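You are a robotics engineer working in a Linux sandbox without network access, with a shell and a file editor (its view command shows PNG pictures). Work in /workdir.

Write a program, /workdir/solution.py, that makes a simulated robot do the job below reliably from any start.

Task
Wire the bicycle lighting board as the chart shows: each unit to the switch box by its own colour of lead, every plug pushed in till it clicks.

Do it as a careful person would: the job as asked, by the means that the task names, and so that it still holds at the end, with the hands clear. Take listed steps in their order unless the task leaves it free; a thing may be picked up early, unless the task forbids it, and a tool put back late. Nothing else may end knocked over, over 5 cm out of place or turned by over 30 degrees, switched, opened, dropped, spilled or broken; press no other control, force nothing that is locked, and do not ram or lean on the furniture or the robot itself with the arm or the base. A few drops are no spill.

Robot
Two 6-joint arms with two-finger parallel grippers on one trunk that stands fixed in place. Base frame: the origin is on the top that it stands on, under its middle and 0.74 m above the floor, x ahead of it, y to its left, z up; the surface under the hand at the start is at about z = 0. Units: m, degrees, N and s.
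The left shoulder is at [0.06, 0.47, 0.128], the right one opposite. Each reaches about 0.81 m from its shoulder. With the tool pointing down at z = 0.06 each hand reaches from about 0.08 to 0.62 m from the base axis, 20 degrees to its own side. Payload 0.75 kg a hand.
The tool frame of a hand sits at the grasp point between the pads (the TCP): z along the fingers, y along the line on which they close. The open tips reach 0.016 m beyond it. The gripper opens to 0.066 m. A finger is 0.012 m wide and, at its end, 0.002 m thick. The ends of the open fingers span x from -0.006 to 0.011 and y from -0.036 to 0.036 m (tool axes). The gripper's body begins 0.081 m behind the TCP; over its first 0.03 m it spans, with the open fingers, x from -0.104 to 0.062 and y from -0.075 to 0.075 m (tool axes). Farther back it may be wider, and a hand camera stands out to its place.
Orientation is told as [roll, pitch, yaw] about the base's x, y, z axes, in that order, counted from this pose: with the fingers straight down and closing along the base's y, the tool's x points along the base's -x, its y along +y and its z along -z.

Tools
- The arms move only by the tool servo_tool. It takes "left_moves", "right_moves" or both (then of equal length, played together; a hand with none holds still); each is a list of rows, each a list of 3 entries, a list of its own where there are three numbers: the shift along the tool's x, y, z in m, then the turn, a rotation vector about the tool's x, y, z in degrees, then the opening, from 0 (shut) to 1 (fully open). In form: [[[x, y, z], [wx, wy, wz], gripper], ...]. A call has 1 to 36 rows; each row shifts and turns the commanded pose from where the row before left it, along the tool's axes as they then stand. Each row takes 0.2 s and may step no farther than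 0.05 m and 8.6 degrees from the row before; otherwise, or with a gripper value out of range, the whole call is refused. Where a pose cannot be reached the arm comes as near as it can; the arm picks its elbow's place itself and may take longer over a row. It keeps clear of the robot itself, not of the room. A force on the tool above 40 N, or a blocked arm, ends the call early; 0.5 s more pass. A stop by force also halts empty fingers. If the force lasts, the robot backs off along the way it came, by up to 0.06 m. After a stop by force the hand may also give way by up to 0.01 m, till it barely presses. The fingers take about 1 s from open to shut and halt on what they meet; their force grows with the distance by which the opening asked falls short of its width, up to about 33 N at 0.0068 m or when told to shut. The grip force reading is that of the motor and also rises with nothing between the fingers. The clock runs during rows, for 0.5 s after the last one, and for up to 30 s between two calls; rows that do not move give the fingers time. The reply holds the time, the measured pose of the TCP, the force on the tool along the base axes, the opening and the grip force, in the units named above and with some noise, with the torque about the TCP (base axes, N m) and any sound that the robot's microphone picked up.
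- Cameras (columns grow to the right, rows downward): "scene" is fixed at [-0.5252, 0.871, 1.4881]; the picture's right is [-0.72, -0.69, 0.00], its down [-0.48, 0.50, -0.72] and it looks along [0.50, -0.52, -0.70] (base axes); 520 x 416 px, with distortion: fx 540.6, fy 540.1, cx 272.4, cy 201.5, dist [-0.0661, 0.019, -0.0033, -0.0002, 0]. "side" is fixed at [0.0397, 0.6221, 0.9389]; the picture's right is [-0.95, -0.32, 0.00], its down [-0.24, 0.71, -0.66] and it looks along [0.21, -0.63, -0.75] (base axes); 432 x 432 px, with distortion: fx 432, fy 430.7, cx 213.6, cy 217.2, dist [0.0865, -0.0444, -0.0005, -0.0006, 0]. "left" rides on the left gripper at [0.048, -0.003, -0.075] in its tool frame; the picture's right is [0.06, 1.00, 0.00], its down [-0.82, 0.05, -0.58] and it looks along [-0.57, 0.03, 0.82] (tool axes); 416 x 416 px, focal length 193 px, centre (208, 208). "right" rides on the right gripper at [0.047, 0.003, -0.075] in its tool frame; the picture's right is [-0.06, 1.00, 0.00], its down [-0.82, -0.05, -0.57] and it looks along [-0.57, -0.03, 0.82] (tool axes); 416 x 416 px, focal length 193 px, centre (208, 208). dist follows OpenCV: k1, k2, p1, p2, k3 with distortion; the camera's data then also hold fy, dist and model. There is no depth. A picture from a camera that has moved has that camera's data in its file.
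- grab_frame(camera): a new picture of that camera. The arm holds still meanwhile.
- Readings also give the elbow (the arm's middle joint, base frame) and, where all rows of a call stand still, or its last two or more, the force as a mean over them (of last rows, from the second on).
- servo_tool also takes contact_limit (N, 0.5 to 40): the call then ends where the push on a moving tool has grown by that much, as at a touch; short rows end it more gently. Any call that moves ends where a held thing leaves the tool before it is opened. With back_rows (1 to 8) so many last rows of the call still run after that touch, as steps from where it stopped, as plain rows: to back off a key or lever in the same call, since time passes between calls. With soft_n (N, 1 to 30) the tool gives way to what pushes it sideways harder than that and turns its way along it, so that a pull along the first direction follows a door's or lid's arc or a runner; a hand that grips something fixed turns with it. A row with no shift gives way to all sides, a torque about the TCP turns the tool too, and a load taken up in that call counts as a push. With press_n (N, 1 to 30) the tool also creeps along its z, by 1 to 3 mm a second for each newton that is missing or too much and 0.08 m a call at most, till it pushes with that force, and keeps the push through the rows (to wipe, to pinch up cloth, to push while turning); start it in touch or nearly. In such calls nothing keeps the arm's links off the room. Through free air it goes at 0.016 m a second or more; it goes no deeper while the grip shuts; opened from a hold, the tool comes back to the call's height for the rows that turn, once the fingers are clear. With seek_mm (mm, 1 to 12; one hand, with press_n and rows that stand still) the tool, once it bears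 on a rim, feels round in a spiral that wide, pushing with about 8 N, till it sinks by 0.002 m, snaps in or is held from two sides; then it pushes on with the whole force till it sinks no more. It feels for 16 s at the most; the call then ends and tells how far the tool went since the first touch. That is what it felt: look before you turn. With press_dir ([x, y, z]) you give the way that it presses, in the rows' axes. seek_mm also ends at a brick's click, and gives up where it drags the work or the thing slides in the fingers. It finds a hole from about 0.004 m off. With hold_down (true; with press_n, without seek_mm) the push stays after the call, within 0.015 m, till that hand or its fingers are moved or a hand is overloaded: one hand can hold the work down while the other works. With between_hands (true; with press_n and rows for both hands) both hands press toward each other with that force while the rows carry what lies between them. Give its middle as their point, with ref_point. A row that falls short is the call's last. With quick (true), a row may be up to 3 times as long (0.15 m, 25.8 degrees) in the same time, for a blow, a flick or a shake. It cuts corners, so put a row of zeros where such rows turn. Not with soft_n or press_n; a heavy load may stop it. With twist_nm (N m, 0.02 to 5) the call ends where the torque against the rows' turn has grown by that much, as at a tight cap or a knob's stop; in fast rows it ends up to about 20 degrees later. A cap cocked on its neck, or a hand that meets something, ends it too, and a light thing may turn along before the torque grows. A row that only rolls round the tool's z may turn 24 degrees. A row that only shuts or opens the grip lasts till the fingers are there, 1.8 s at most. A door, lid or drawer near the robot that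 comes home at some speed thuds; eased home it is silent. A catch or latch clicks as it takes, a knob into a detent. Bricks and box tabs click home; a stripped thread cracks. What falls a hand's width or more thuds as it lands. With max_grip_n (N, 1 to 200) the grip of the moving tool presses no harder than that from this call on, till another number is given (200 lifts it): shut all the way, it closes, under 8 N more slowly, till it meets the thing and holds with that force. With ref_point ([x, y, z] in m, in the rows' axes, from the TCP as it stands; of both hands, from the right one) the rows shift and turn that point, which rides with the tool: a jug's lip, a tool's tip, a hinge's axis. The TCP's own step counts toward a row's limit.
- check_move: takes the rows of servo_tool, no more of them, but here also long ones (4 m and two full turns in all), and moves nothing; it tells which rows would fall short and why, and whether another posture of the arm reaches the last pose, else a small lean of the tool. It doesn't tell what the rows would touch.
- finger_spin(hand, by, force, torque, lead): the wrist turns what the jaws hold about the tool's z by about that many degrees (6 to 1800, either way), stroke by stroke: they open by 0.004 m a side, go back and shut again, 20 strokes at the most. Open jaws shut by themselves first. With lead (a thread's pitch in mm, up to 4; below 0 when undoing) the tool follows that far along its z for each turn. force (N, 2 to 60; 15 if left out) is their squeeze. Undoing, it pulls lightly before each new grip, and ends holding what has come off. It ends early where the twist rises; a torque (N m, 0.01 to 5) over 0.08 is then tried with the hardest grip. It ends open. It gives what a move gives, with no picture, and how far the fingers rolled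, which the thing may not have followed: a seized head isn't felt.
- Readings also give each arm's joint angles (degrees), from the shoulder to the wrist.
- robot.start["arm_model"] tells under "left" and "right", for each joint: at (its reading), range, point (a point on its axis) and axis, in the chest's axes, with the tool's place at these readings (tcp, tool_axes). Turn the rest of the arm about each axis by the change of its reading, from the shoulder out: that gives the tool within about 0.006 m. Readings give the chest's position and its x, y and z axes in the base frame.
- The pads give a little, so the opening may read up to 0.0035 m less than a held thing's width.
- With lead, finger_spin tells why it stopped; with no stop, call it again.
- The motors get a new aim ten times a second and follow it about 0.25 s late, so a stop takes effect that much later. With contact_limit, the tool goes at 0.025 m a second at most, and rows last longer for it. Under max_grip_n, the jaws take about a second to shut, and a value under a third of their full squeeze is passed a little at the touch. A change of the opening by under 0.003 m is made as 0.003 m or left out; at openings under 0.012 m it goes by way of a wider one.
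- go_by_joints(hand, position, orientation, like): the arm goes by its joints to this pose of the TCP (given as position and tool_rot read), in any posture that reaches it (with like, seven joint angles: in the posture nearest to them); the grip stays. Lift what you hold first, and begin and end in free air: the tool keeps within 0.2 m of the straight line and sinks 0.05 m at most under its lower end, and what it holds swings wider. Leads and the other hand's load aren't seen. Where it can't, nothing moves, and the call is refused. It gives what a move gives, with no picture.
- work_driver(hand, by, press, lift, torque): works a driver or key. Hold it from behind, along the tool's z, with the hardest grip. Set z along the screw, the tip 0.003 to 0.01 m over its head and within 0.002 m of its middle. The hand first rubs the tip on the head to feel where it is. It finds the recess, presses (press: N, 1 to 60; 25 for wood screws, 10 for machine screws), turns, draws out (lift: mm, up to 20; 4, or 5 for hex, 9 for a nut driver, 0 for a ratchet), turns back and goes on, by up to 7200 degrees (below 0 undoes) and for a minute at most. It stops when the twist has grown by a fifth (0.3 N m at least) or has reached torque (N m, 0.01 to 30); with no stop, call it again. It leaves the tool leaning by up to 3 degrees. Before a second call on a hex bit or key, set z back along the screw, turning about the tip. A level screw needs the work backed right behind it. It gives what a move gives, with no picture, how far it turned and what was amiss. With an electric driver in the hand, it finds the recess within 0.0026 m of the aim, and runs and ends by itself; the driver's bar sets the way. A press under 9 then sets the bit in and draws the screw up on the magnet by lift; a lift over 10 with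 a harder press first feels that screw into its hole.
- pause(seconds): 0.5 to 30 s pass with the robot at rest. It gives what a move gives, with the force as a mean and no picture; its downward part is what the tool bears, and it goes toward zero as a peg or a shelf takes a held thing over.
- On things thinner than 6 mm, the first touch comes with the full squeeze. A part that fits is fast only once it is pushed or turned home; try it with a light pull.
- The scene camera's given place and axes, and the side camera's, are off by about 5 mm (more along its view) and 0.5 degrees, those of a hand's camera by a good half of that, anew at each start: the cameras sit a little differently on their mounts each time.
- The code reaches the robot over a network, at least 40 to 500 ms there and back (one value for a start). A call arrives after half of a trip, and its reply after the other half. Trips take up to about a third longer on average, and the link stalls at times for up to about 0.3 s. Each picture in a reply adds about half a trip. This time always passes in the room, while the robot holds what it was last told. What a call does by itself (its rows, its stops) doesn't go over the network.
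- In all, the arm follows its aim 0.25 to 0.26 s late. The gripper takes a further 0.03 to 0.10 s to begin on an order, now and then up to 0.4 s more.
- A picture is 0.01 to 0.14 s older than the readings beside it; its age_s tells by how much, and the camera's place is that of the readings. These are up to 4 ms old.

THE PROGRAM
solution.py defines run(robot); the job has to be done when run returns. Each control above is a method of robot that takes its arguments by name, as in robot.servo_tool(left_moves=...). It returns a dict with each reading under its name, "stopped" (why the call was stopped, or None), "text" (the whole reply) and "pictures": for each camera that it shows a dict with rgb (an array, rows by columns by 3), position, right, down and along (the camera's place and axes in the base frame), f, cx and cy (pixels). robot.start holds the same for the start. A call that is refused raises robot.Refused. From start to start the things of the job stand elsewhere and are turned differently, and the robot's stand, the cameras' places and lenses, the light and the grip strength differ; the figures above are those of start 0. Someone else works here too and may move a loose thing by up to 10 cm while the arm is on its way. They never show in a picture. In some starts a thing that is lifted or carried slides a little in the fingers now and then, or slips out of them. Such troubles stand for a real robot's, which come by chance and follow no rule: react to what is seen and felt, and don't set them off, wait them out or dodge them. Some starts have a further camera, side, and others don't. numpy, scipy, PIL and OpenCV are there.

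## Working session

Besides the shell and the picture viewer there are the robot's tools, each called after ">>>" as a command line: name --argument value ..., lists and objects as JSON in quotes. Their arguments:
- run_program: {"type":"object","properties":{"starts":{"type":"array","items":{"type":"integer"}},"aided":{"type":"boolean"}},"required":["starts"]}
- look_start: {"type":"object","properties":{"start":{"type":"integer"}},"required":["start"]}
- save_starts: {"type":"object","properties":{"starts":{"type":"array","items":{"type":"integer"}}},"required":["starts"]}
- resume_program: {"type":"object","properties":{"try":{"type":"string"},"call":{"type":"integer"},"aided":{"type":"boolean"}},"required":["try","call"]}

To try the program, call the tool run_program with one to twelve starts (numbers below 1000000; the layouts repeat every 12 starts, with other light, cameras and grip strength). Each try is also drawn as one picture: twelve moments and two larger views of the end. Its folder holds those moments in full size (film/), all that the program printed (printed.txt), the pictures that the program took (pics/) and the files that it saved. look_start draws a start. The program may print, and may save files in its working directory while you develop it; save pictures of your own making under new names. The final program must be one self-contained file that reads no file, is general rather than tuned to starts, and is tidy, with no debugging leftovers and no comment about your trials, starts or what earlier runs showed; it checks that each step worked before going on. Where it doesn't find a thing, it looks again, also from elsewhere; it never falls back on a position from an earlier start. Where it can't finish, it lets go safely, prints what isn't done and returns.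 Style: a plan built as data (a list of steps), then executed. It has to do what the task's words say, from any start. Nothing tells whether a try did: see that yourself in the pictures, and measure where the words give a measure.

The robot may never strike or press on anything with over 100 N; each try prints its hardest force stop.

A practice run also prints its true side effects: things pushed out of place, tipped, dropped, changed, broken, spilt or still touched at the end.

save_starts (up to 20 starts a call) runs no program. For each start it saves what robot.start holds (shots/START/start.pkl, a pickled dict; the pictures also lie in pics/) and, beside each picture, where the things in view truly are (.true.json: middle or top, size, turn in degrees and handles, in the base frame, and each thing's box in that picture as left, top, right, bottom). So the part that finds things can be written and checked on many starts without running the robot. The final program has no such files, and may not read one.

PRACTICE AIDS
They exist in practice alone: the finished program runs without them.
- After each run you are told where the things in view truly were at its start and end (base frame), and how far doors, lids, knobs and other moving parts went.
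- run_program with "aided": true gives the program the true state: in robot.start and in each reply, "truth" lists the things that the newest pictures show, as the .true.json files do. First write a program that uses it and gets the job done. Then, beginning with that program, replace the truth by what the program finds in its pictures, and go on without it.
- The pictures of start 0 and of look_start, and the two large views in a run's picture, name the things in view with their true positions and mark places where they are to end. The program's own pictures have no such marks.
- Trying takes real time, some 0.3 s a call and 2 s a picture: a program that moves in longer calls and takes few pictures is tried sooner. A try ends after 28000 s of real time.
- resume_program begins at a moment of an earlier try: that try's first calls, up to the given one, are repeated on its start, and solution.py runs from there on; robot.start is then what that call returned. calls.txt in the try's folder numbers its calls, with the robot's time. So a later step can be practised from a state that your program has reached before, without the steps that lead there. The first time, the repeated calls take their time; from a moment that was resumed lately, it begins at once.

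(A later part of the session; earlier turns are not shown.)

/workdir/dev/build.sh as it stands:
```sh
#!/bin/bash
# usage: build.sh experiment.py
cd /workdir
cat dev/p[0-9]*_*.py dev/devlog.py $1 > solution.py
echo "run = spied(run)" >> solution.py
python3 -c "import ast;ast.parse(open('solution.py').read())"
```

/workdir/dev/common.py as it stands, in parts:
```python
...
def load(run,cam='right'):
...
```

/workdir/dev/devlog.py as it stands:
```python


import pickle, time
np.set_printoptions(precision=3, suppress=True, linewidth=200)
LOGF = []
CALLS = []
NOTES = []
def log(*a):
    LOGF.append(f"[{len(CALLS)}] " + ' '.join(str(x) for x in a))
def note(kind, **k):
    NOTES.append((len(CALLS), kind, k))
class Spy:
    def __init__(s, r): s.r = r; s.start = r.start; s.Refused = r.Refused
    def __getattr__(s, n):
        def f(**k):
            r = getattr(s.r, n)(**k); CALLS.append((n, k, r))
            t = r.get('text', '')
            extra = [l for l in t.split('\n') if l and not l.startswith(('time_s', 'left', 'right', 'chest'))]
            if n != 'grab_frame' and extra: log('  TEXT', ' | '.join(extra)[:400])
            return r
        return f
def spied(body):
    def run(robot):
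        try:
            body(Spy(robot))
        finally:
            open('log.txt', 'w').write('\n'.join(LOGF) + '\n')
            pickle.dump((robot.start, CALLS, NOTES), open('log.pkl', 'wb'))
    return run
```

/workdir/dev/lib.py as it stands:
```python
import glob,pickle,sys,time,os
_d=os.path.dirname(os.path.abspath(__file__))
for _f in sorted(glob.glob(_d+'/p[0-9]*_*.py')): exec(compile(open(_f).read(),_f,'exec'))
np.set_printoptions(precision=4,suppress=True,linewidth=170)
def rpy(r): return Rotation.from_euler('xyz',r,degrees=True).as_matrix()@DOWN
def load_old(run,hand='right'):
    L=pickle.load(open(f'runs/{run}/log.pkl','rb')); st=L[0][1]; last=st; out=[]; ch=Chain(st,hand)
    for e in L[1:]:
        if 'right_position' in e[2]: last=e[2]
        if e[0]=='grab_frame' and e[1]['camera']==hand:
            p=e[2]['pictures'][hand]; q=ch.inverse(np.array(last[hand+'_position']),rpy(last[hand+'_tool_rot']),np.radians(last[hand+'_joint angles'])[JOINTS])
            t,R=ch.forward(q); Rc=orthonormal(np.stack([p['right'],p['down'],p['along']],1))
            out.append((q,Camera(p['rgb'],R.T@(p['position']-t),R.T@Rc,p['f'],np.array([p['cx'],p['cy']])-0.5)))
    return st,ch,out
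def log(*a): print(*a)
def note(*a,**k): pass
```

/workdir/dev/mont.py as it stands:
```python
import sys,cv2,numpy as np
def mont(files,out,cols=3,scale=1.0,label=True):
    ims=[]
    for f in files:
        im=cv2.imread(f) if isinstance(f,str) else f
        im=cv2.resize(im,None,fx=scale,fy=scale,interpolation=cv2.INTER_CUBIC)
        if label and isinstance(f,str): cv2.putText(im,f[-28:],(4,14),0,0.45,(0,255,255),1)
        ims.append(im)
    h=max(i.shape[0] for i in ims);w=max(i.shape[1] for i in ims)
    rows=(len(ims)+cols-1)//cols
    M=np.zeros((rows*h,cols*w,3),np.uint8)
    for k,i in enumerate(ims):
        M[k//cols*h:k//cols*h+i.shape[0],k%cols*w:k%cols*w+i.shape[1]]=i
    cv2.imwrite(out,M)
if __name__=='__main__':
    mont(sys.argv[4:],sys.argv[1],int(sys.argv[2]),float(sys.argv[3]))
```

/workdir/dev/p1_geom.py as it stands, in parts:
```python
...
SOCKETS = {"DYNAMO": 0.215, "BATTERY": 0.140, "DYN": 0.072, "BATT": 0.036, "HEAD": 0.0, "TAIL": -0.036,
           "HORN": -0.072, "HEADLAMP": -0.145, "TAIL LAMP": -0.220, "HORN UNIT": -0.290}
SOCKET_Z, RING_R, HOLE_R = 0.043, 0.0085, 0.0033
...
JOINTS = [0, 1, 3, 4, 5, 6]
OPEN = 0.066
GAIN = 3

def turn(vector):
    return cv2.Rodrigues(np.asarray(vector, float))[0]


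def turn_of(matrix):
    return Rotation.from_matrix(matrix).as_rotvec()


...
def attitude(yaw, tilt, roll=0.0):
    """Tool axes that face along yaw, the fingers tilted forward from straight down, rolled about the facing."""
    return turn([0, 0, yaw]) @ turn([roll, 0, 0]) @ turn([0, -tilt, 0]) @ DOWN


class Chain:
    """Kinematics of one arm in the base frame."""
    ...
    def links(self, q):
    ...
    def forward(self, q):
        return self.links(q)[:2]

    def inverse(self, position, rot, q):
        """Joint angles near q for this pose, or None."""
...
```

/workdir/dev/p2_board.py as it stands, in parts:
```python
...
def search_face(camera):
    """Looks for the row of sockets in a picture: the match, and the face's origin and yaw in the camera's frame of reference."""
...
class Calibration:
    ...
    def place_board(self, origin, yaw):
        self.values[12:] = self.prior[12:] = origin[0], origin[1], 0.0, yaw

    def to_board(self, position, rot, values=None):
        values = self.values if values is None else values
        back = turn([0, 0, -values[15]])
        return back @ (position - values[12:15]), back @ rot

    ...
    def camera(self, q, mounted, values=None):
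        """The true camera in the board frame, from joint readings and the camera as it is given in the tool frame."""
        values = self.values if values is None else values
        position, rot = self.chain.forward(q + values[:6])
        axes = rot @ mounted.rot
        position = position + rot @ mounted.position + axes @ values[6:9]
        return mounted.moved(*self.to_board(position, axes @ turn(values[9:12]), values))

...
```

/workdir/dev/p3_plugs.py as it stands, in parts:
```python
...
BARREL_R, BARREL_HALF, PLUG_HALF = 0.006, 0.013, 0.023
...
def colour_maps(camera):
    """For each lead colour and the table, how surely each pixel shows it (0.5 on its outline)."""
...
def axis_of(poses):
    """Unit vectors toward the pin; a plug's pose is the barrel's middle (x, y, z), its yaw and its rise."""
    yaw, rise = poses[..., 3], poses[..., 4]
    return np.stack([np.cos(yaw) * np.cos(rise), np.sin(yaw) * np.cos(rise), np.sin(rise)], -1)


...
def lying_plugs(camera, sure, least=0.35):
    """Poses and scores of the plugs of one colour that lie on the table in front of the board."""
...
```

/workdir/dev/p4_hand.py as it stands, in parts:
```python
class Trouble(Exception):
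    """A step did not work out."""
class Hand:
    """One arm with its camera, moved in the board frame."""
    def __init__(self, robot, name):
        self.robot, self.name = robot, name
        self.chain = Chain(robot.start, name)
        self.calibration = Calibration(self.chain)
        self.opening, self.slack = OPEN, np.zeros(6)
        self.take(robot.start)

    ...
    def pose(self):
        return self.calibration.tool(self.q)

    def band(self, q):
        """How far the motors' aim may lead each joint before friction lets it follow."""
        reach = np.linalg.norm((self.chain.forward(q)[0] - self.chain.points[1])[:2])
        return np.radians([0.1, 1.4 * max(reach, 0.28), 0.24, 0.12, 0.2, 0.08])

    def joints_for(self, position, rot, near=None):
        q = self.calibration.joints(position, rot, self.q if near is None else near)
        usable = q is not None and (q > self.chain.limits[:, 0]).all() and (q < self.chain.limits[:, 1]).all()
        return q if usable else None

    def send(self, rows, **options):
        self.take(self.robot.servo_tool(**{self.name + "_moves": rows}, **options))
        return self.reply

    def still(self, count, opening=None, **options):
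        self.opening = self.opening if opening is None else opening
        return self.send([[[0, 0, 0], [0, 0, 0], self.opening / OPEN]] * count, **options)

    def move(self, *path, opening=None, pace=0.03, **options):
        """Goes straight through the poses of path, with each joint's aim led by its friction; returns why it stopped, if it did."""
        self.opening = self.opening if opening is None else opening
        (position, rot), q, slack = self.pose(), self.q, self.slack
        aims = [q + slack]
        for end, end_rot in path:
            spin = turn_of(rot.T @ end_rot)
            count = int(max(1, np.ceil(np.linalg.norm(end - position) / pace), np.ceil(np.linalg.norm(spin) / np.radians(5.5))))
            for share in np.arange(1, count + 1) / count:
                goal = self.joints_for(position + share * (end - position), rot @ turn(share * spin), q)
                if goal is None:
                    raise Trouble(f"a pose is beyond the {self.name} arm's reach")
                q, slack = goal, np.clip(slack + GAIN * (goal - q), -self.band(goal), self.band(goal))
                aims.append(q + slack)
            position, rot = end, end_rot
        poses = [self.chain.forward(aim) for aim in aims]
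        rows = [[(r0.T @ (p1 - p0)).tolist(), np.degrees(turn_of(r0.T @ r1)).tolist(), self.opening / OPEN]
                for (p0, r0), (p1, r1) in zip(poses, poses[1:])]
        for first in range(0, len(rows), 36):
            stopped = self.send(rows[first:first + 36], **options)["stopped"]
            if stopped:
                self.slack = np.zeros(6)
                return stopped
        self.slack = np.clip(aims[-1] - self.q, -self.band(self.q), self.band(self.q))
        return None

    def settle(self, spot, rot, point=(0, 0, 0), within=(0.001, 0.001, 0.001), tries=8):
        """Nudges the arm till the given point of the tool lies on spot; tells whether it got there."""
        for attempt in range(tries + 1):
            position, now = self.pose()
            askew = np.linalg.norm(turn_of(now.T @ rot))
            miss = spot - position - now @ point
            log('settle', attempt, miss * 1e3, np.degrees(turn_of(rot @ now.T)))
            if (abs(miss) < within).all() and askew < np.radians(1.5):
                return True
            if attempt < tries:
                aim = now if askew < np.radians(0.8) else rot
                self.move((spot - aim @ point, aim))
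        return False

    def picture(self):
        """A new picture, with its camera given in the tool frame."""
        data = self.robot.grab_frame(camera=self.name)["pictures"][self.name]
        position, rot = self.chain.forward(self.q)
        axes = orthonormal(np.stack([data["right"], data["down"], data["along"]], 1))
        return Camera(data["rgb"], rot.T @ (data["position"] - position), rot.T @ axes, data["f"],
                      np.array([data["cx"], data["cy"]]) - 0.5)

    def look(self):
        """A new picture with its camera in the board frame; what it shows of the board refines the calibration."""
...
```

```bash
cd /workdir && cut -c1-220 runs/008_start1/log.txt; ls runs/008_start1/pics | grep png | tr '\n' ' '
```

```text
[2] face 0.8310838937759399 [ 0.417 -0.174 -0.007] 0.0
[3] look 18 0.03 [-0.   -0.1  -0.09  0.09 -1.05  0.19] [-0.   0.1 -0.1] [ 0.415 -0.165 -0.    -0.02 ]
[5] look 8 0.03 [-0.    0.27  0.25 -0.51 -2.64 -0.67] [-0.   0.8 -0.5] [ 0.42  -0.159 -0.     0.006]
[7] look 4 0.04 [-0.    0.28  0.24 -0.55 -2.69 -0.73] [ 0.5  0.7 -0.8] [ 0.42  -0.158 -0.     0.008]
[9] look 4 0.06 [-0.    0.54  0.   -0.71 -2.54 -0.23] [1.8 1.4 0.2] [ 0.422 -0.157 -0.    -0.001]
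[11] look 11 0.07 [-0.    0.56  0.03 -0.7  -2.52 -0.11] [ 2.5  1.1 -0.4] [ 0.422 -0.157 -0.    -0.003]
[13] look 12 0.06 [-0.    0.53  0.1  -0.71 -2.59 -0.09] [ 2.2  1.7 -0.2] [ 0.422 -0.157 -0.    -0.002]
[15] look 5 0.07 [-0.    0.57  0.15 -0.73 -2.55  0.08] [ 2.4  2.1 -1.1] [ 0.421 -0.158 -0.    -0.004]
[19] GAIN 3 -0.29
[19] settle 0 [ 3.753 -0.675  1.432] [-0.333 -0.226 -0.143]
[20] settle 1 [-1.668 -0.518 -0.821] [-0.513 -0.124  0.021]
[21] settle 2 [-3.757 -0.33  -1.258] [-0.614  0.279  0.291]
[22] settle 3 [-0.544  1.445  0.438] [-0.599  0.076  0.197]
[23] settle 4 [1.06  1.552 1.035] [-0.6   -0.024  0.197]
[24] settle 5 [ 1.166 -0.401  1.233] [-0.717 -0.019  0.369]
[25] settle 6 [2.332 0.283 0.657] [-0.162 -0.324  0.296]
[26] settle 7 [-0.006 -0.271 -1.605] [ 0.02  -0.424  0.341]
[27] settle 8 [-0.795 -0.599 -1.427] [ 0.016 -0.224  0.337]
[28] forward
[28] settle 0 [0.437 0.287 0.943] [ 0.241 -0.129 -0.314]
[29] settle 1 [ 0.136 -0.449  0.533] [ 0.23  -0.028 -0.218]
[30] settle 2 [ 0.122 -0.429  0.062] [ 0.234 -0.228 -0.214]
[32] GAIN 3 -0.145
[32] settle 0 [ 1.703  0.082 -0.623] [ 0.593 -0.163 -0.096]
[33] settle 1 [-0.781 -1.108  0.894] [ 0.499 -0.161 -0.119]
[34] settle 2 [-1.514  0.138  0.58 ] [ 0.415 -0.153 -0.137]
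[35] settle 3 [-1.925  0.131 -0.948] [ 0.32   0.049 -0.16 ]
[36] settle 4 [-0.999  0.228  0.339] [ 0.216  0.044 -0.087]
[37] forward
[37] settle 0 [2.732 0.716 1.427] [ 0.328 -0.247  0.345]
[38] settle 1 [0.101 0.442 0.646] [ 0.338 -0.24   0.35 ]
[39] settle 2 [-0.627  0.456 -0.55 ] [ 0.345 -0.235  0.354]
[40] settle 3 [-0.62   0.048 -0.447] [ 0.342 -0.237  0.353]
[42] GAIN 3 0.0
[42] settle 0 [ 0.213 -0.84  -1.476] [ 0.284 -0.033  0.39 ]
[43] settle 1 [-1.628 -2.264 -0.829] [-0.105  0.363  0.286]
[44] settle 2 [-2.748 -2.811 -0.179] [-0.303  0.851  0.125]
[45] settle 3 [-0.414 -0.452 -0.074] [-0.192  0.371 -0.239]
[46] forward
[46] settle 0 [3.337 2.863 1.904] [ 0.225 -0.098 -0.129]
[47] settle 1 [ 0.375 -0.41   0.661] [ 0.234 -0.283 -0.016]
[48] settle 2 [-0.518 -0.664 -0.885] [ 0.336 -0.672  0.319]
[49] settle 3 [-2.697 -1.421  0.707] [-0.15   0.118 -0.116]
[50] settle 4 [-1.391  0.371  0.067] [-0.249  0.214 -0.143]
[52] GAIN 3 0.14
[52] settle 0 [0.001 2.21  2.37 ] [ 0.37  -0.345  0.48 ]
[53] settle 1 [-0.609  0.909  1.773] [ 0.272 -0.343  0.56 ]
[54] settle 2 [0.081 0.709 1.391] [ 0.368 -0.442  0.587]
[55] settle 3 [-0.494 -1.734 -1.259] [ 0.188 -0.029 -0.059]
[56] settle 4 [-0.568 -2.036 -0.374] [ 0.089  0.068 -0.087]
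[57] settle 5 [0.969 0.782 3.035] [ 0.382 -0.036 -0.325]
[58] settle 6 [1.35  0.997 3.151] [ 0.382 -0.235 -0.222]
[59] settle 7 [2.172 1.304 0.301] [ 0.685 -0.617 -0.336]
[60] settle 8 [-0.046 -1.431  0.087] [-0.096  0.074 -0.538]
[61] forward
[61] settle 0 [ 0.689  0.626 -2.   ] [-0.281 -0.009  0.329]
[62] settle 1 [-1.386 -1.97  -1.234] [-0.664  0.197  0.131]
[63] settle 2 [-1.038 -1.077 -0.081] [-0.858  0.39  -0.029]
[64] settle 3 [-0.84   0.305 -4.918] [-0.272  0.2    0.133]
[65] settle 4 [-0.67  -0.08  -1.465] [-0.661  0.294 -0.075]
[66] settle 5 [-0.154  0.936  1.792] [-0.287  0.179  0.416]
[67] settle 6 [0.548 0.954 3.838] [ 0.004 -0.021  0.39 ]
[68] settle 7 [ 1.019 -0.368  0.744] [ 0.005 -0.017  0.398]
[69] settle 8 [ 0.625 -1.176  0.544] [0.005 0.083 0.398]
[71] GAIN 1.5 -0.29
[71] settle 0 [ 3.145 -0.536  2.489] [-0.172 -0.623  0.295]
[72] settle 1 [-1.288 -1.231  0.566] [-0.168 -0.822  0.303]
[73] settle 2 [-3.371 -0.461 -0.841] [-0.049  0.073 -0.18 ]
[74] settle 3 [-0.252  1.163 -0.217] [-0.047  0.372 -0.085]
[75] settle 4 [0.753 1.263 0.172] [-0.048  0.372 -0.086]
[76] settle 5 [0.755 0.658 0.172] [-0.152  0.374  0.09 ]
[77] settle 6 [ 0.861 -1.008  0.157] [-0.168  0.475  0.083]
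[78] settle 7 [ 1.148 -0.742  0.08 ] [0.015 0.274 0.127]
[79] settle 8 [ 0.038 -0.84  -0.608] [0.017 0.275 0.129]
[80] forward
[80] settle 0 [0.431 0.778 0.149] [-0.037 -0.128 -0.074]
[81] settle 1 [-0.173  1.018 -0.342] [-0.124 -0.128 -0.091]
[82] settle 2 [-0.371  1.012 -0.455] [-0.124 -0.028 -0.092]
[83] settle 3 [-0.371 -0.76  -0.556] [-0.149 -0.025  0.1  ]
[84] settle 4 [-0.861 -1.05  -0.264] [-0.242  0.075  0.078]
[85] settle 5 [-1.359 -1.069 -0.06 ] [-0.142  0.073 -0.1  ]
[86] settle 6 [-0.043 -0.004  1.027] [-0.222  0.071 -0.218]
[87] settle 7 [0.158 0.203 1.125] [-0.22   0.071 -0.218]
[88] settle 8 [1.332 0.499 0.042] [-0.13  -0.128 -0.094]
[90] GAIN 1.5 -0.145
[90] settle 0 [1.692 0.233 0.883] [ 0.402 -0.359  0.06 ]
[91] settle 1 [-0.013  0.146  1.295] [ 0.407 -0.357  0.062]
[92] settle 2 [-0.858  0.18   0.01 ] [ 0.418 -0.449  0.068]
[93] forward
[93] settle 0 [-0.372 -0.973  0.715] [ 0.151 -0.036  0.004]
[94] settle 1 [-0.79  -0.745  0.824] [ 0.161 -0.13  -0.092]
[95] settle 2 [-0.816  0.189  0.728] [ 0.169 -0.225 -0.088]
[96] settle 3 [-0.82   0.291  0.627] [ 0.169 -0.224 -0.088]
[97] settle 4 [-0.429  0.478 -0.686] [ 0.165 -0.126  0.012]
[98] settle 5 [-0.224  0.273 -0.686] [ 0.164 -0.127  0.011]
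[99] settle 6 [-0.313 -0.138 -0.799] [ 0.062 -0.029  0.086]
[100] settle 7 [ 0.016 -0.862 -0.313] [-0.044  0.066  0.158]
[101] settle 8 [ 0.012 -0.847 -0.222] [-0.137  0.068  0.136]
[103] GAIN 1.5 0.0
[103] settle 0 [-0.158 -1.655 -0.873] [0.387 0.071 0.012]
[104] settle 1 [-1.735 -3.058 -0.712] [-0.001  0.271  0.014]
[105] settle 2 [-1.738 -1.126  1.07 ] [-0.095  0.173 -0.011]
[106] settle 3 [-0.842  0.077  1.586] [0.097 0.07  0.036]
[107] settle 4 [ 0.046  0.971 -0.258] [-0.095  0.172 -0.012]
[108] settle 5 [ 0.569  0.444 -0.548] [-0.006  0.263  0.109]
[109] settle 6 [ 0.182  0.535 -0.354] [-0.007  0.36   0.107]
[110] settle 7 [ 0.503  0.217 -0.456] [-0.013  0.453  0.203]
[111] forward
[111] settle 0 [ 1.71   0.659 -0.405] [ 0.04   0.013 -0.269]
[112] settle 1 [ 0.516 -0.74   0.212] [ 0.04   0.014 -0.269]
[113] settle 2 [-0.812  0.781  0.204] [ 0.047  0.02  -0.267]
[114] settle 3 [-1.247  0.589 -0.775] [ 0.148 -0.075 -0.239]
[115] settle 4 [-0.837  0.082 -0.769] [ 0.144 -0.079 -0.14 ]
[116] settle 5 [-0.204 -0.937 -0.581] [ 0.041  0.016 -0.166]
[117] settle 6 [-0.305 -1.132 -0.591] [-0.054  0.018 -0.19 ]
[118] settle 7 [-0.2   -1.037 -0.38 ] [ 0.041  0.015 -0.167]
[119] settle 8 [ 0.396 -0.228  0.23 ] [ 0.137 -0.085 -0.143]
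[121] GAIN 1.5 0.14
[121] settle 0 [-2.107  0.574 -1.291] [-0.013  0.062  0.387]
[122] settle 1 [-2.798 -0.53  -1.51 ] [-0.205  0.164  0.338]
[123] settle 2 [ 0.158 -2.645 -0.918] [-0.41   0.153  0.386]
[124] settle 3 [ 1.391 -0.513  3.721] [-0.024 -0.054  0.276]
[125] settle 4 [ 1.677 -0.236  0.785] [-0.216  0.049  0.229]
[126] settle 5 [ 0.564  0.26  -0.234] [-0.312  0.15   0.304]
[127] forward
[127] settle 0 [-0.527  0.533 -2.201] [-0.167  0.007 -0.242]
[128] settle 1 [-0.708 -0.448  0.529] [-0.071 -0.095 -0.219]
[129] settle 2 [-0.909 -0.746  0.421] [-0.167 -0.094 -0.242]
[130] settle 3 [-1.101 -0.452  0.414] [-0.17   0.002 -0.145]
[132] look 8 0.07 [-0.    0.5   0.18 -0.74 -2.62  0.05] [ 2.5  2.  -0.2] [ 0.422 -0.157 -0.    -0.004]
[132] [(array([-0.091, -0.106,  0.006,  0.243,  0.   ]), 0.5316595471266544), (array([-0.077, -0.168,  0.006,  0.255,  0.   ]), 0.5355189058816795)]
[134] [(array([-0.077, -0.168,  0.006,  0.25 ,  0.   ]), 0.5567943372509696), (array([-0.091, -0.106,  0.006,  0.233,  0.   ]), 0.52670683440837)]
[136] look 4 0.07 [-0.    0.49  0.17 -0.73 -2.63  0.01] [2.5 2.  0. ] [ 0.422 -0.157 -0.001 -0.003]
[136] [(array([-0.077, -0.168,  0.006,  0.242,  0.   ]), 0.5735292893015977), (array([-0.092, -0.107,  0.006,  0.233,  0.   ]), 0.49224627672722854)]
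[136] settle 0 [ -7.313  -1.824 -14.67 ] [ 0.198  0.068 -0.773]
[137] settle 1 [-0.907  0.901  1.478] [-0.055  0.127  0.437]
[138] settle 0 [-0.209  0.643  1.648] [ 0.26  -0.145 -0.227]
[139] settle 1 [0.614 1.897 2.09 ] [ 0.491 -0.301 -0.082]
[140] settle 2 [1.331 0.83  1.044] [ 0.726 -0.45  -0.135]
[141] settle 3 [-0.546 -2.199 -0.638] [-0.349  0.21   0.349]
[142] []
[143] grip 0.0106 32.8 (array([-0.098, -0.106,  0.019]), array([[-0.941, -0.224,  0.254],
       [-0.216,  0.975,  0.062],
       [-0.262,  0.003, -0.965]]))
[144] []
[144] tip [-0.024  0.     0.02 ]
[146] grip 0.0106
[149] settle 0 [ 1.128 -0.826  0.974] [-0.043 -0.202  0.11 ]
[150] settle 1 [ 0.706 -1.43  -0.66 ] [ 0.061 -0.293  0.04 ]
[151] settle 2 [-1.337 -1.8   -0.812] [-0.323 -0.088  0.045]
[152] settle 3 [-2.454 -0.564 -0.664] [-0.315 -0.179  0.049]
[153] settle 4 [-0.482  1.879  2.108] [-0.12  -0.48  -0.005]
[154] settle 5 [1.557 1.82  1.849] [ 0.169 -0.682 -0.033]
[155] settle 6 [ 0.303  0.49  -0.174] [-0.026 -0.481  0.022]
[157] push 0 [-3.648  1.515  2.209] [0.312 0.274 0.046] [-4.4, -4.2, -1.6] 0.0106
[158] push 1 [-0.552  2.664  5.003] [ 0.596 -0.034  0.015] [-5.0, -6.6, -1.7] 0.0106
[159] push 2 [-0.588  3.876  4.226] [0.589 0.256 0.106] [-7.4, -6.1, -0.5] 0.0106
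[160] push 3 [-0.622  4.96   3.738] [0.486 0.548 0.173] [-9.9, -7.6, 0.2] 0.0106
[161] push 4 [-0.569  6.771  2.563] [0.472 0.835 0.463] [-11.3, -7.6, 0.7] 0.0106
[162] push 5 [-0.213  8.     1.375] [0.363 1.125 0.632] [-16.0, -9.4, 1.8] 0.0106
[163] push 6 [-0.154  9.285  0.684] [0.258 1.416 0.701] [-17.1, -9.8, 1.5] 0.0106
[164] push 7 [-0.209 11.313 -1.037] [0.245 1.609 0.996] [-19.2, -10.1, 0.5] 0.0106
[165] push 8 [-0.248 11.967 -1.535] [0.041 1.9   1.044] [-20.5, -10.7, 0.9] 0.0106
[166] push 9 [-0.078 12.937 -2.151] [0.027 2.091 1.238] [-20.7, -10.4, 0.1] 0.0106
[167] push 10 [ 0.063 14.663 -3.007] [-0.079  2.481  1.207] [-24.6, -12.8, 0.7] 0.0106
[168] push 11 [ 0.505 16.153 -5.338] [-0.194  2.673  1.483] [-25.9, -11.7, 1.8] 0.0106
[169] push 12 [ 0.861 17.442 -6.667] [-0.311  2.862  1.757] [-27.1, -13.3, -0.2] 0.0106
[170] push 13 [ 1.02  18.323 -7.055] [-0.424  3.151  1.828] [-29.2, -13.5, 0.5] 0.0106
[175] look 13 0.08 [-0.    0.47  0.21 -0.73 -2.66  0.04] [2.7 2.  0.1] [ 0.422 -0.157 -0.001 -0.004]
000_left.png 000_right.png 000_scene.png 000_side.png 002_right.png 003_right.png 006_right.png 008_right.png 010_right.png 013_right.png 015_right.png 017_right.png 020_right.png 154_right.png 157_right.png 159_right.png 166_right.png 168_right.png 170_right.png 172_right.png 181_right.png 198_right.png 202_right.png 
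```

```bash
cd /workdir/runs/008_start1/pics && python3 ../../../dev/mont.py ../../../dev/a.png 3 1 159_right.png 166_right.png 168_right.png 170_right.png 172_right.png 181_right.png 198_right.png 202_right.png; head -c 1500 ../calls.txt
```

```text
1 2.2 s servo_tool
2 2.3 s grab_frame
3 4.0 s grab_frame
4 5.3 s servo_tool
5 5.4 s grab_frame
6 7.4 s servo_tool
7 7.5 s grab_frame
8 9.5 s servo_tool
9 9.7 s grab_frame
10 12.0 s servo_tool
11 12.2 s grab_frame
12 14.5 s servo_tool
13 14.7 s grab_frame
14 16.2 s servo_tool
15 16.4 s grab_frame
16 18.6 s servo_tool
17 18.7 s grab_frame
18 20.6 s servo_tool
19 21.6 s servo_tool
20 22.7 s servo_tool
21 23.6 s servo_tool
22 24.5 s servo_tool
23 25.3 s servo_tool
24 26.2 s servo_tool
25 27.0 s servo_tool
26 27.9 s servo_tool
27 28.7 s servo_tool
28 30.1 s servo_tool
29 31.0 s servo_tool
30 31.8 s servo_tool
31 33.6 s servo_tool
32 34.7 s servo_tool
33 35.5 s servo_tool
34 36.4 s servo_tool
35 37.2 s servo_tool
36 38.0 s servo_tool
37 39.5 s servo_tool
38 40.4 s servo_tool
39 41.2 s servo_tool
40 42.0 s servo_tool
41 43.9 s servo_tool
42 44.9 s servo_tool
43 45.8 s servo_tool
44 46.6 s servo_tool
45 47.5 s servo_tool
46 48.9 s servo_tool
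47 49.7 s servo_tool
48 50.6 s servo_tool
49 51.4 s servo_tool
50 52.3 s servo_tool
51 53.9 s servo_tool
52 55.0 s servo_tool
53 55.8 s servo_tool
54 56.7 s servo_tool
55 57.5 s servo_tool
56 58.4 s servo_tool
57 59.2 s servo_tool
58 60.1 s servo_tool
59 60.9 s servo_tool
60 61.8 s servo_tool
61 63.2 s servo_tool
62 64.1 s servo_tool
63 64.9 s servo_tool
64 65.8 s servo_tool
65 66.8 s servo_tool
66 67.7 s servo_tool
67 68.5 s servo_tool
68 69.4 s servo_tool
69 70.3 s servo_tool
70 74.0 s servo_tool
71 75.0 s servo_tool
72 75.9 s servo_tool
73 76.
```

View /workdir/dev/a.png

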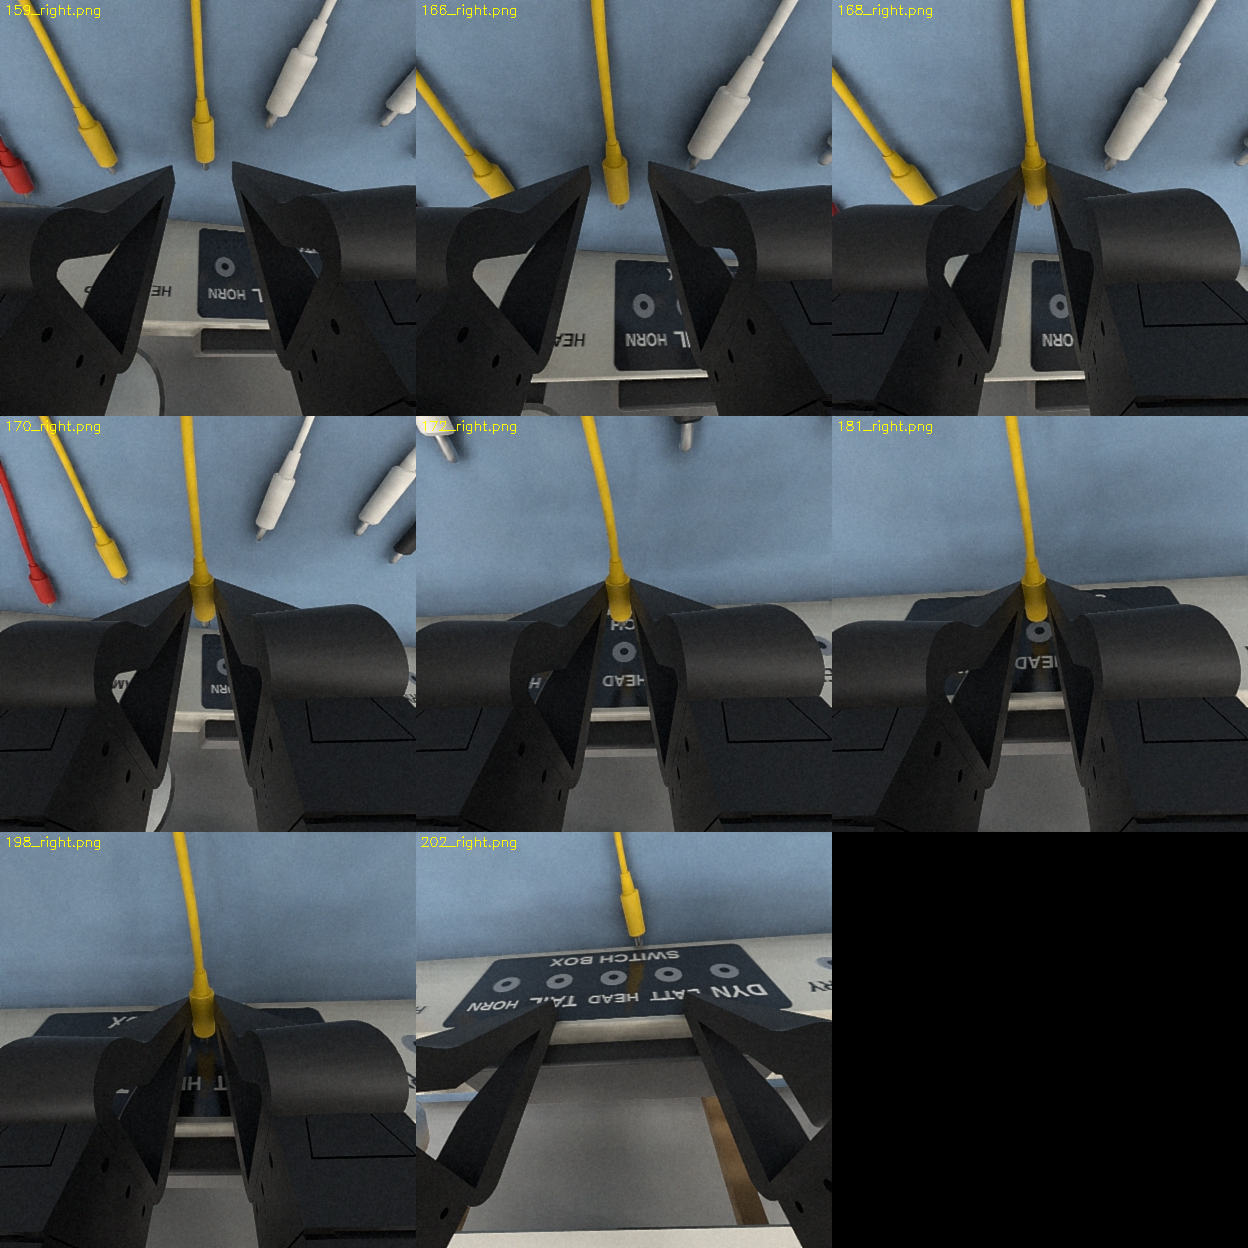

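```bash
cd /workdir && cat > dev/f2.py <<'E'
exec(open('dev/lib.py').read())
from scipy.optimize import least_squares
st,C,N=pickle.load(open(f'runs/{sys.argv[1]}/log.pkl','rb'))
ch=Chain(st,'right')
def meas(r): return ch.inverse(np.array(r['right_position']),rpy(r['right_tool_rot']),np.radians(r['right_joint angles'])[JOINTS])
S=[(i+1,k,r) for i,(n,k,r) in enumerate(C) if n=='servo_tool']
Q=np.array([meas(r) for i,k,r in S])
W=np.array([np.r_[r['right_wrist_force'],r['right_ft_torque']] for i,k,r in S])
def jac(q):
    p,r,a,pt=ch.links(q); return np.r_[np.cross(a,p-pt).T,a.T]
TAU=np.array([-jac(q).T@w for q,w in zip(Q,W)])
def cmds(d):
    p,R=ch.forward(meas(st)); p=p+d[:3]; R=turn(d[3:])@R; out=[]
    for (i,k,r),q in zip(S,Q):
        for s,w,g in k['right_moves']:
            p=p+R@s; R=R@turn(np.radians(w))
        out.append(ch.inverse(p,R,q))
    return np.array(out)
def res(d):
    E=cmds(d)-Q; out=[]
    for j in range(6):
        A=np.c_[TAU[:,j]]; c=np.linalg.lstsq(A,E[:,j],rcond=None)[0]; out.append(E[:,j]-A@c)
    return np.concatenate(out)
d=least_squares(res,np.zeros(6),diff_step=None,x_scale=0.01,max_nfev=5).x
print(d[:3]*1e3,np.degrees(d[3:]))
E=np.degrees(cmds(d)-Q)
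for j in range(6):
    A=np.c_[TAU[:,j],np.ones(len(E))]; c=np.linalg.lstsq(A,E[:,j],rcond=None)[0]; print(j,'deg/Nm',c,'K',57.3/c[0],'rms',(E[:,j]-A@c).std())
np.set_printoptions(precision=2)
for n in list(range(8,24))+list(range(len(S)-27,len(S))):
    print(S[n][0],'e',E[n],'dq',np.degrees(Q[n]-Q[n-1]),'tau',TAU[n])
E
python3 dev/f2.py 008_start1
```

```text
[0.6006 0.6616 0.0461] [-0.0387  0.0396  0.057 ]
0 deg/Nm [ 0.6982 -0.    ] K 82.06656544717684 rms 0.2951303164649407
1 deg/Nm [-0.094  -0.2501] K -609.5597840856084 rms 0.6084376944160814
2 deg/Nm [ 0.205  -0.1349] K 279.5271643128857 rms 0.29466926630973267
3 deg/Nm [ 0.5798 -0.0045] K 98.82548461108361 rms 0.3698296640367311
4 deg/Nm [ 0.0208 -0.17  ] K 2755.736858889792 rms 0.3570845520499196
5 deg/Nm [ 2.2164 -0.0076] K 25.85282872310362 rms 0.3711250677387728
18 e [-0.23 -0.43  0.29  0.04 -0.11 -0.11] dq [-16.8  -12.    10.42  15.63 -12.73 -44.43] tau [-0.09  0.2   2.02 -0.    1.03  0.  ]
19 e [-0.17  0.5  -0.79 -0.61 -0.17  0.52] dq [-1.01  7.76 -1.64  0.78 -5.59 -1.55] tau [-0.34 -0.5  -2.19 -0.1  -1.22  0.03]
20 e [-0.22  0.37 -0.47 -0.57  0.    0.33] dq [-0.23  0.58 -1.17  0.31  0.47 -0.28] tau [-0.32 -0.75 -2.39 -0.09 -0.98  0.03]
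21 e [-0.24 -0.49  0.25 -0.47 -0.18  0.03] dq [-0.07  0.11 -0.14  0.01 -0.38  0.21] tau [ 0.21 -0.36  1.12  0.1   0.8   0.  ]
22 e [ 0.1  -0.71  0.44 -0.71 -0.5   0.65] dq [-0.34 -0.26  0.66  0.19 -0.2  -0.57] tau [0.11 0.32 2.45 0.1  1.15 0.03]
23 e [ 0.43 -0.69  0.19 -0.86 -0.07  1.08] dq [-0.   -0.15  0.29  0.01 -0.04 -0.01] tau [-0.06 -0.07  2.2  -0.01  1.17  0.01]
24 e [ 0.37 -0.46 -0.38 -0.94  0.25  0.89] dq [ 0.37  0.03  0.02 -0.05 -0.05  0.6 ] tau [ 0.11 -0.48  0.07 -0.06  0.42 -0.06]
25 e [ 0.52 -0.13 -0.67 -1.16  0.06  0.99] dq [ 0.24 -0.12 -0.07 -0.89  0.56  0.74] tau [ 0.02 -1.18 -1.98 -0.05 -0.62 -0.01]
26 e [ 0.33  0.31 -0.43 -0.8  -0.25  0.55] dq [ 0.21  0.17 -0.75 -0.34  0.72  0.45] tau [ 0.14 -0.27 -1.99  0.04 -0.92 -0.  ]
27 e [ 0.19  0.45 -0.05 -0.73 -0.34  0.4 ] dq [ 0.06  0.07  0.   -0.06 -0.27  0.11] tau [ 0.08  0.54  0.23 -0.01 -0.18 -0.04]
28 e [ 0.14  0.34 -0.6  -0.48 -0.29  0.51] dq [-0.32  1.78 -1.44  0.01 -0.44 -0.99] tau [ 0.31 -0.29 -2.11  0.08 -1.29 -0.02]
29 e [ 0.19  0.19 -0.74 -0.4   0.32  0.27] dq [ 0.16 -0.04 -0.03 -0.11 -0.02  0.34] tau [ 0.1  -0.54 -1.7  -0.01 -0.72 -0.01]
30 e [ 0.06 -0.06 -0.61 -0.4   0.07  0.18] dq [-0.01  0.03 -0.19  0.05  0.36 -0.05] tau [-0.04 -1.3  -1.97 -0.09 -0.5  -0.03]
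31 e [ 0.13  0.32 -0.52 -0.31  0.03  0.29] dq [30.14  0.22 -5.82 -9.85  9.02 35.87] tau [ 0.14 -0.52 -2.02 -0.19 -0.86 -0.04]
32 e [-0.46  0.65 -0.53  0.2  -0.76 -0.37] dq [-2.28  6.06 -2.03 -0.33 -4.3  -1.2 ] tau [ 0.02 -0.71 -2.49 -0.26 -1.35 -0.02]
33 e [-0.49  0.37 -0.45  0.14 -0.57 -0.38] dq [-0.12  0.6  -0.42  0.09 -0.26 -0.15] tau [ 0.1  -0.37 -2.44 -0.16 -1.49 -0.02]
143 e [ 0.04 -0.55  0.11  0.35 -0.3  -0.35] dq [ 0.01 -0.02  0.04 -0.03  0.13  0.03] tau [-0.13  0.33  1.37  0.04  0.82 -0.01]
145 e [ 0.13 -0.53 -0.56  0.21 -0.16 -0.45] dq [-0.11 -6.9  -3.6   3.1  10.5  -3.62] tau [ 0.04 -1.53 -1.22 -0.06  0.05 -0.01]
147 e [ 0.03  0.5  -0.9   0.45  0.1  -0.15] dq [  9.15  19.87 -24.38  -4.86   8.7   23.02] tau [ 0.19 -0.37 -2.21 -0.23 -1.18 -0.04]
149 e [ 0.03  0.31 -0.72  0.28  0.05 -0.3 ] dq [-2.83  2.87 -4.39  1.48  0.91 -3.24] tau [-0.28 -0.52 -2.5  -0.3  -1.29  0.  ]
150 e [-0.17  0.01 -0.59  0.44 -0.25 -0.33] dq [ 0.    0.03 -0.43  0.11  0.51 -0.24] tau [ 0.07 -0.36 -1.82 -0.08 -1.1   0.02]
151 e [-0.15 -0.19 -0.22  0.38  0.   -0.33] dq [-0.22  0.03 -0.02  0.08 -0.48 -0.16] tau [-0.05  0.22  1.09  0.08  0.49 -0.01]
152 e [ 0.06 -1.02  0.45  0.07 -0.63  0.24] dq [-0.26  0.01 -0.01  0.14  0.01 -0.33] tau [-0.46  0.28  2.22  0.1   1.26  0.03]
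153 e [ 0.34 -1.18  0.35 -0.12 -0.63  0.68] dq [-0.08 -0.11  0.69  0.1  -0.26 -0.13] tau [-0.51  0.11  2.91  0.12  1.76  0.05]
154 e [ 0.32 -1.14 -0.45  0.05 -0.21  0.66] dq [ 0.23 -0.06 -0.02 -0.01  0.46  0.11] tau [ 0.22 -1.99 -1.25  0.02  0.07  0.06]
155 e [ 0.33 -0.21 -0.87  0.24  0.21  0.29] dq [ 0.01 -0.01 -0.36 -0.02  0.11  0.06] tau [ 0.06 -1.4  -2.15 -0.12 -0.77  0.05]
157 e [ 0.03  0.07 -0.91  0.25  0.29  0.04] dq [-0.01  0.05 -0.46  0.07  0.04 -0.12] tau [-0.06 -0.99 -2.35 -0.18 -1.08  0.04]
158 e [-0.09  0.37 -0.86  0.32  0.32 -0.16] dq [-0.19  0.04 -0.56 -0.    0.08 -0.18] tau [ 0.58 -1.1  -3.03 -0.06 -1.48 -0.01]
159 e [-0.4   0.42 -1.    0.07  0.2  -0.22] dq [-0.    0.28 -0.37  0.33  0.23 -0.3 ] tau [-0.35 -0.63 -3.06 -0.37 -1.63  0.  ]
160 e [-0.72  0.47 -1.08 -0.12 -0.07 -0.34] dq [ 0.02  0.29 -0.44  0.26  0.39 -0.26] tau [-0.68 -0.59 -3.85 -0.51 -2.22  0.05]
161 e [-1.04  0.44 -1.19 -0.39 -0.11 -0.23] dq [ 0.02  0.37 -0.42  0.34  0.17 -0.48] tau [-1.11 -0.39 -3.97 -0.69 -2.33  0.02]
162 e [-1.33  0.38 -1.25 -0.58 -0.26 -0.22] dq [-0.02  0.4  -0.47  0.26  0.28 -0.37] tau [-1.97 -0.25 -5.15 -1.11 -3.19 -0.02]
163 e [-1.65  0.38 -1.3  -0.75 -0.51 -0.35] dq [ 0.03  0.35 -0.49  0.25  0.39 -0.24] tau [-2.21 -0.47 -5.58 -1.24 -3.4  -0.02]
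164 e [-2.03  0.31 -1.5  -0.89 -0.39 -0.4 ] dq [ 0.08  0.41 -0.34  0.21  0.02 -0.32] tau [-2.79 -1.06 -6.41 -1.53 -3.72 -0.04]
165 e [-2.34  0.36 -1.6  -0.99 -0.72 -0.55] dq [ 0.02  0.29 -0.45  0.18  0.48 -0.21] tau [-2.99 -1.03 -6.76 -1.66 -4.02 -0.06]
166 e [-2.62  0.48 -1.87 -1.14 -0.7  -0.57] dq [-0.02  0.23 -0.29  0.22  0.14 -0.35] tau [-3.2  -1.45 -7.01 -1.73 -4.06 -0.03]
167 e [-2.94  0.34 -1.74 -1.39 -1.09 -0.75] dq [ 0.04  0.48 -0.7   0.33  0.54 -0.18] tau [-3.66 -1.49 -8.25 -2.01 -4.9  -0.07]
168 e [-3.25  0.19 -1.93 -1.45 -0.95 -0.78] dq [ 0.02  0.5  -0.37  0.13  0.03 -0.33] tau [-4.43 -1.06 -7.98 -2.28 -4.89 -0.1 ]
169 e [-3.55  0.15 -2.11 -1.52 -0.95 -0.77] dq [ 0.02  0.38 -0.39  0.15  0.17 -0.36] tau [-4.35 -2.14 -9.2  -2.33 -5.3  -0.08]
170 e [-3.82  0.21 -2.22 -1.68 -1.2  -0.86] dq [-0.01  0.29 -0.47  0.24  0.42 -0.27] tau [-4.97 -1.96 -9.51 -2.62 -5.61 -0.1 ]
172 e [-2.5   0.15 -1.06 -1.04 -0.33 -0.84] dq [-1.32  0.06 -1.16 -0.63 -0.87 -0.02] tau [-3.06 -1.63 -4.82 -1.37 -2.56 -0.22]
173 e [-0.3  -1.28 -1.02 -0.26  0.33 -0.07] dq [-1.15 -3.78 -1.51 -0.22  5.07 -1.08] tau [-0.64 -2.82 -1.83 -0.53  0.06 -0.03]
174 e [-0.4  -1.24 -0.92 -0.22  0.31 -0.27] dq [ 0.11 -0.03 -0.1  -0.03  0.02  0.2 ] tau [ 0.    0.05  0.11 -0.04  0.19 -0.01]
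```

```bash
cd /workdir && python3 - <<'E'
s=open('dev/p4_hand.py').read()
a=s.index("    def move(self"); b=s.index("    def settle(")
s=s[:a]+'''    def give(self, q, force):
        """How far the joints bend when the finger tips bear this force."""
        position, rot, axes, points = self.chain.links(q)
        return np.cross(axes, position + rot @ GRIP - points) @ force / STIFFNESS

    def rows_through(self, aims):
        poses = [self.chain.forward(aims[0])]
        for start, end in zip(aims, aims[1:]):
            position, rot = self.chain.forward(end)
            count = 1 + int(max(np.linalg.norm(position - poses[-1][0]) / 0.042,
                                np.linalg.norm(turn_of(poses[-1][1].T @ rot)) / np.radians(7.5)))
            poses += [self.chain.forward(start + (end - start) * (k + 1) / count) for k in range(count)]
        return [[(r0.T @ (p1 - p0)).tolist(), np.degrees(turn_of(r0.T @ r1)).tolist(), self.opening / OPEN]
                for (p0, r0), (p1, r1) in zip(poses, poses[1:])]

    def move(self, *path, opening=None, pace=0.03, push=None, wait=0, **options):
        """Goes straight through the poses of path and there presses with the force push; returns why it stopped, if it did."""
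        self.opening = self.opening if opening is None else opening
        (position, rot), q, slack = self.pose(), self.q, self.slack
        aims = [q + self.lead]
        for end, end_rot in path:
            spin = turn_of(rot.T @ end_rot)
            count = int(max(1, np.ceil(np.linalg.norm(end - position) / pace), np.ceil(np.linalg.norm(spin) / np.radians(5.5))))
            for share in np.arange(1, count + 1) / count:
                goal = self.joints_for(position + share * (end - position), rot @ turn(share * spin), q)
                if goal is None:
                    raise Trouble(f"a pose is beyond the {self.name} arm's reach")
                q, slack = goal, np.clip(slack + GAIN * (goal - q), -self.band(goal), self.band(goal))
                aims.append(q + slack + (0 if push is None else self.give(q, push)))
            position, rot = end, end_rot
        rows = self.rows_through(aims + aims[-1:] * wait)
        for first in range(0, len(rows), 36):
            stopped = self.send(rows[first:first + 36], **options)["stopped"]
            if stopped:
                self.lead = self.slack = np.zeros(6)
                return stopped
        self.lead, self.slack = aims[-1] - self.q, slack
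        if push is None:
            self.lead = self.slack = np.clip(self.lead, -self.band(self.q), self.band(self.q))
        return None

'''+s[b:]
s=s.replace("self.opening, self.slack = OPEN, np.zeros(6)","self.opening, self.lead, self.slack = OPEN, np.zeros(6), np.zeros(6)")
open('dev/p4_hand.py','w').write(s)
E
sed -i 's/^GAIN = 3/GAIN = 2\nGRIP = np.array([0, 0, 0.0125])\nSTIFFNESS = np.array([80, 300, 300, 75, 150, 25.0])/' dev/p1_geom.py
cat > dev/e2.py <<'E'

def P(x, y, z, yaw=0, tilt=15, roll=0):
    return np.array([x, y, z], float), attitude(*np.radians([yaw, tilt, roll]))

def calibrate(hand):
    hand.move(P(0.30, -0.18, 0.2, 0, 25))
    mounted = hand.picture()
    score, origin, yaw = search_face(hand.calibration.camera(hand.q, mounted))
    log('face', score, origin, yaw)
    hand.calibration.place_board(origin, yaw)
    hand.look()
    for view in [(-0.12, -0.03, 0.13, 0, 25), (-0.12, -0.2, 0.11, 20, 20, 10), (-0.10, -0.06, 0.07, 0, 35), (-0.10, 0.09, 0.09, -15, 15, 12),
                 (-0.08, 0.02, 0.06, 20, 15, -10), (-0.06, -0.02, 0.05, 0, 15), (-0.09, -0.24, 0.06, -20, 12, -10)]:
        hand.move(P(*view))
        hand.look()

TILT = np.radians(15)
def pick(hand, colour, near):
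    hand.move(P(min(near[0], -0.1), near[1], 0.13, 0, 8), opening=OPEN)
    cam = hand.look()
    plugs = lying_plugs(cam, colour_maps(cam)[colour], 0.42); log(plugs)
    plug = min(plugs, key=lambda p: np.linalg.norm(p[0][:2] - near))[0]
    rot = attitude(plug[3], TILT)
    hand.move((plug[:3] + [0, 0, 0.06], rot), opening=0.03)
    cam = hand.look()
    plugs = lying_plugs(cam, colour_maps(cam)[colour], 0.42); log(plugs)
    plug = min(plugs, key=lambda p: np.linalg.norm(p[0][:2] - plug[:2]))[0]
    rot = attitude(plug[3], TILT)
    spot = plug[:3] - 0.003 * axis_of(plug)
    for h in (0.02, 0.009, 0.003, 0.0):
        hand.move((spot + [0, 0, h] - rot @ GRIP, rot), pace=0.01)
        pos, now = hand.pose(); log('down', h, (pos + now @ GRIP - spot) * 1e3)
    r = hand.still(1, 0.0); log('grip', hand.width, r['right_grasp_force'])
    pos, now = hand.pose(); log('at', (pos + now @ GRIP - spot) * 1e3)
    cam = hand.look(); note('gripped', cam=cam.__dict__, pose=hand.pose(), plug=plug, colour=colour)
    tip = now.T @ (plug[:3] + PLUG_HALF * axis_of(plug) - pos); tip[1] = 0
    hand.move((pos + [0, 0, 0.05], now), pace=0.015)
    cam = hand.look(); note('held', cam=cam.__dict__, pose=hand.pose(), tip=tip, colour=colour); log('grip', hand.width, tip * 1e3)
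    return tip

def insert(hand, tip, name):
    rot = attitude(0, TILT)
    socket = np.array([0, SOCKETS[name], SOCKET_Z])
    def at():
        pos, now = hand.pose(); return pos + now @ tip - socket
    hand.move((socket + [-0.04, 0, 0.01] - rot @ tip, rot), (socket + [-0.018, 0, 0.0] - rot @ tip, rot), pace=0.02)
    cam = hand.look(); note('held', cam=cam.__dict__, pose=hand.pose(), tip=tip)
    log(name, 'start', at() * 1e3)
    stalls = 0
    for k in range(14):
        x = at()[0]
        hand.move((socket + [x + 0.003, 0, 0.0] - rot @ tip, rot))
        log('approach', at() * 1e3, np.degrees(turn_of(hand.pose()[1] @ rot.T)), hand.reply['right_wrist_force'])
        stalls = stalls + 1 if at()[0] - x < 0.001 else 0
        if stalls >= 2 or 'click' in hand.reply['text']: break
    cam = hand.look(); note('stalled', cam=cam.__dict__, pose=hand.pose(), tip=tip)
    for F in (4, 8, 12, 16, 20, 24, 28):
        if 'click' in hand.reply['text']: break
        pos, now = hand.pose()
        hand.move((pos + [0.001, 0, 0], now), push=np.array([F, 0, 0.]), wait=3)
        log('push', F, at() * 1e3, np.degrees(turn_of(hand.pose()[1] @ rot.T)), hand.reply['right_wrist_force'], hand.reply.get('right_mean force'))
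    cam = hand.look(); note('pushed', cam=cam.__dict__, pose=hand.pose(), tip=tip)
    pos, now = hand.pose()
    hand.move((pos - [0.002, 0, 0], now), push=np.zeros(3))
    log('unloaded', at() * 1e3, hand.reply['right_wrist_force'])
    hand.still(1, 0.024)
    log('open', at() * 1e3, hand.reply['right_wrist_force'])
    pos, now = hand.pose()
    hand.move((pos + [-0.01, 0, 0.04], now), pace=0.01)
    hand.move((pos + [-0.04, 0, 0.05], now), opening=OPEN)
    cam = hand.look(); note('done', cam=cam.__dict__)

def run(robot):
    hand = Hand(robot, 'right')
    calibrate(hand)
    T = robot.start['truth']
    for colour, names in (('yellow', ('HEAD', 'HEADLAMP')), ('black', ('DYN',)), ('red', ('BATT',))):
        pl = sorted([t['centre'] for t in T if t['name'] == colour + ' plug'], key=lambda c: -c[1])
        for c, name in zip(pl, names):
            tip = pick(hand, colour, hand.calibration.to_board(np.array(c), np.eye(3))[0][:2])
            insert(hand, tip, name)
E
dev/build.sh dev/e2.py
```

```text
(no output)
```

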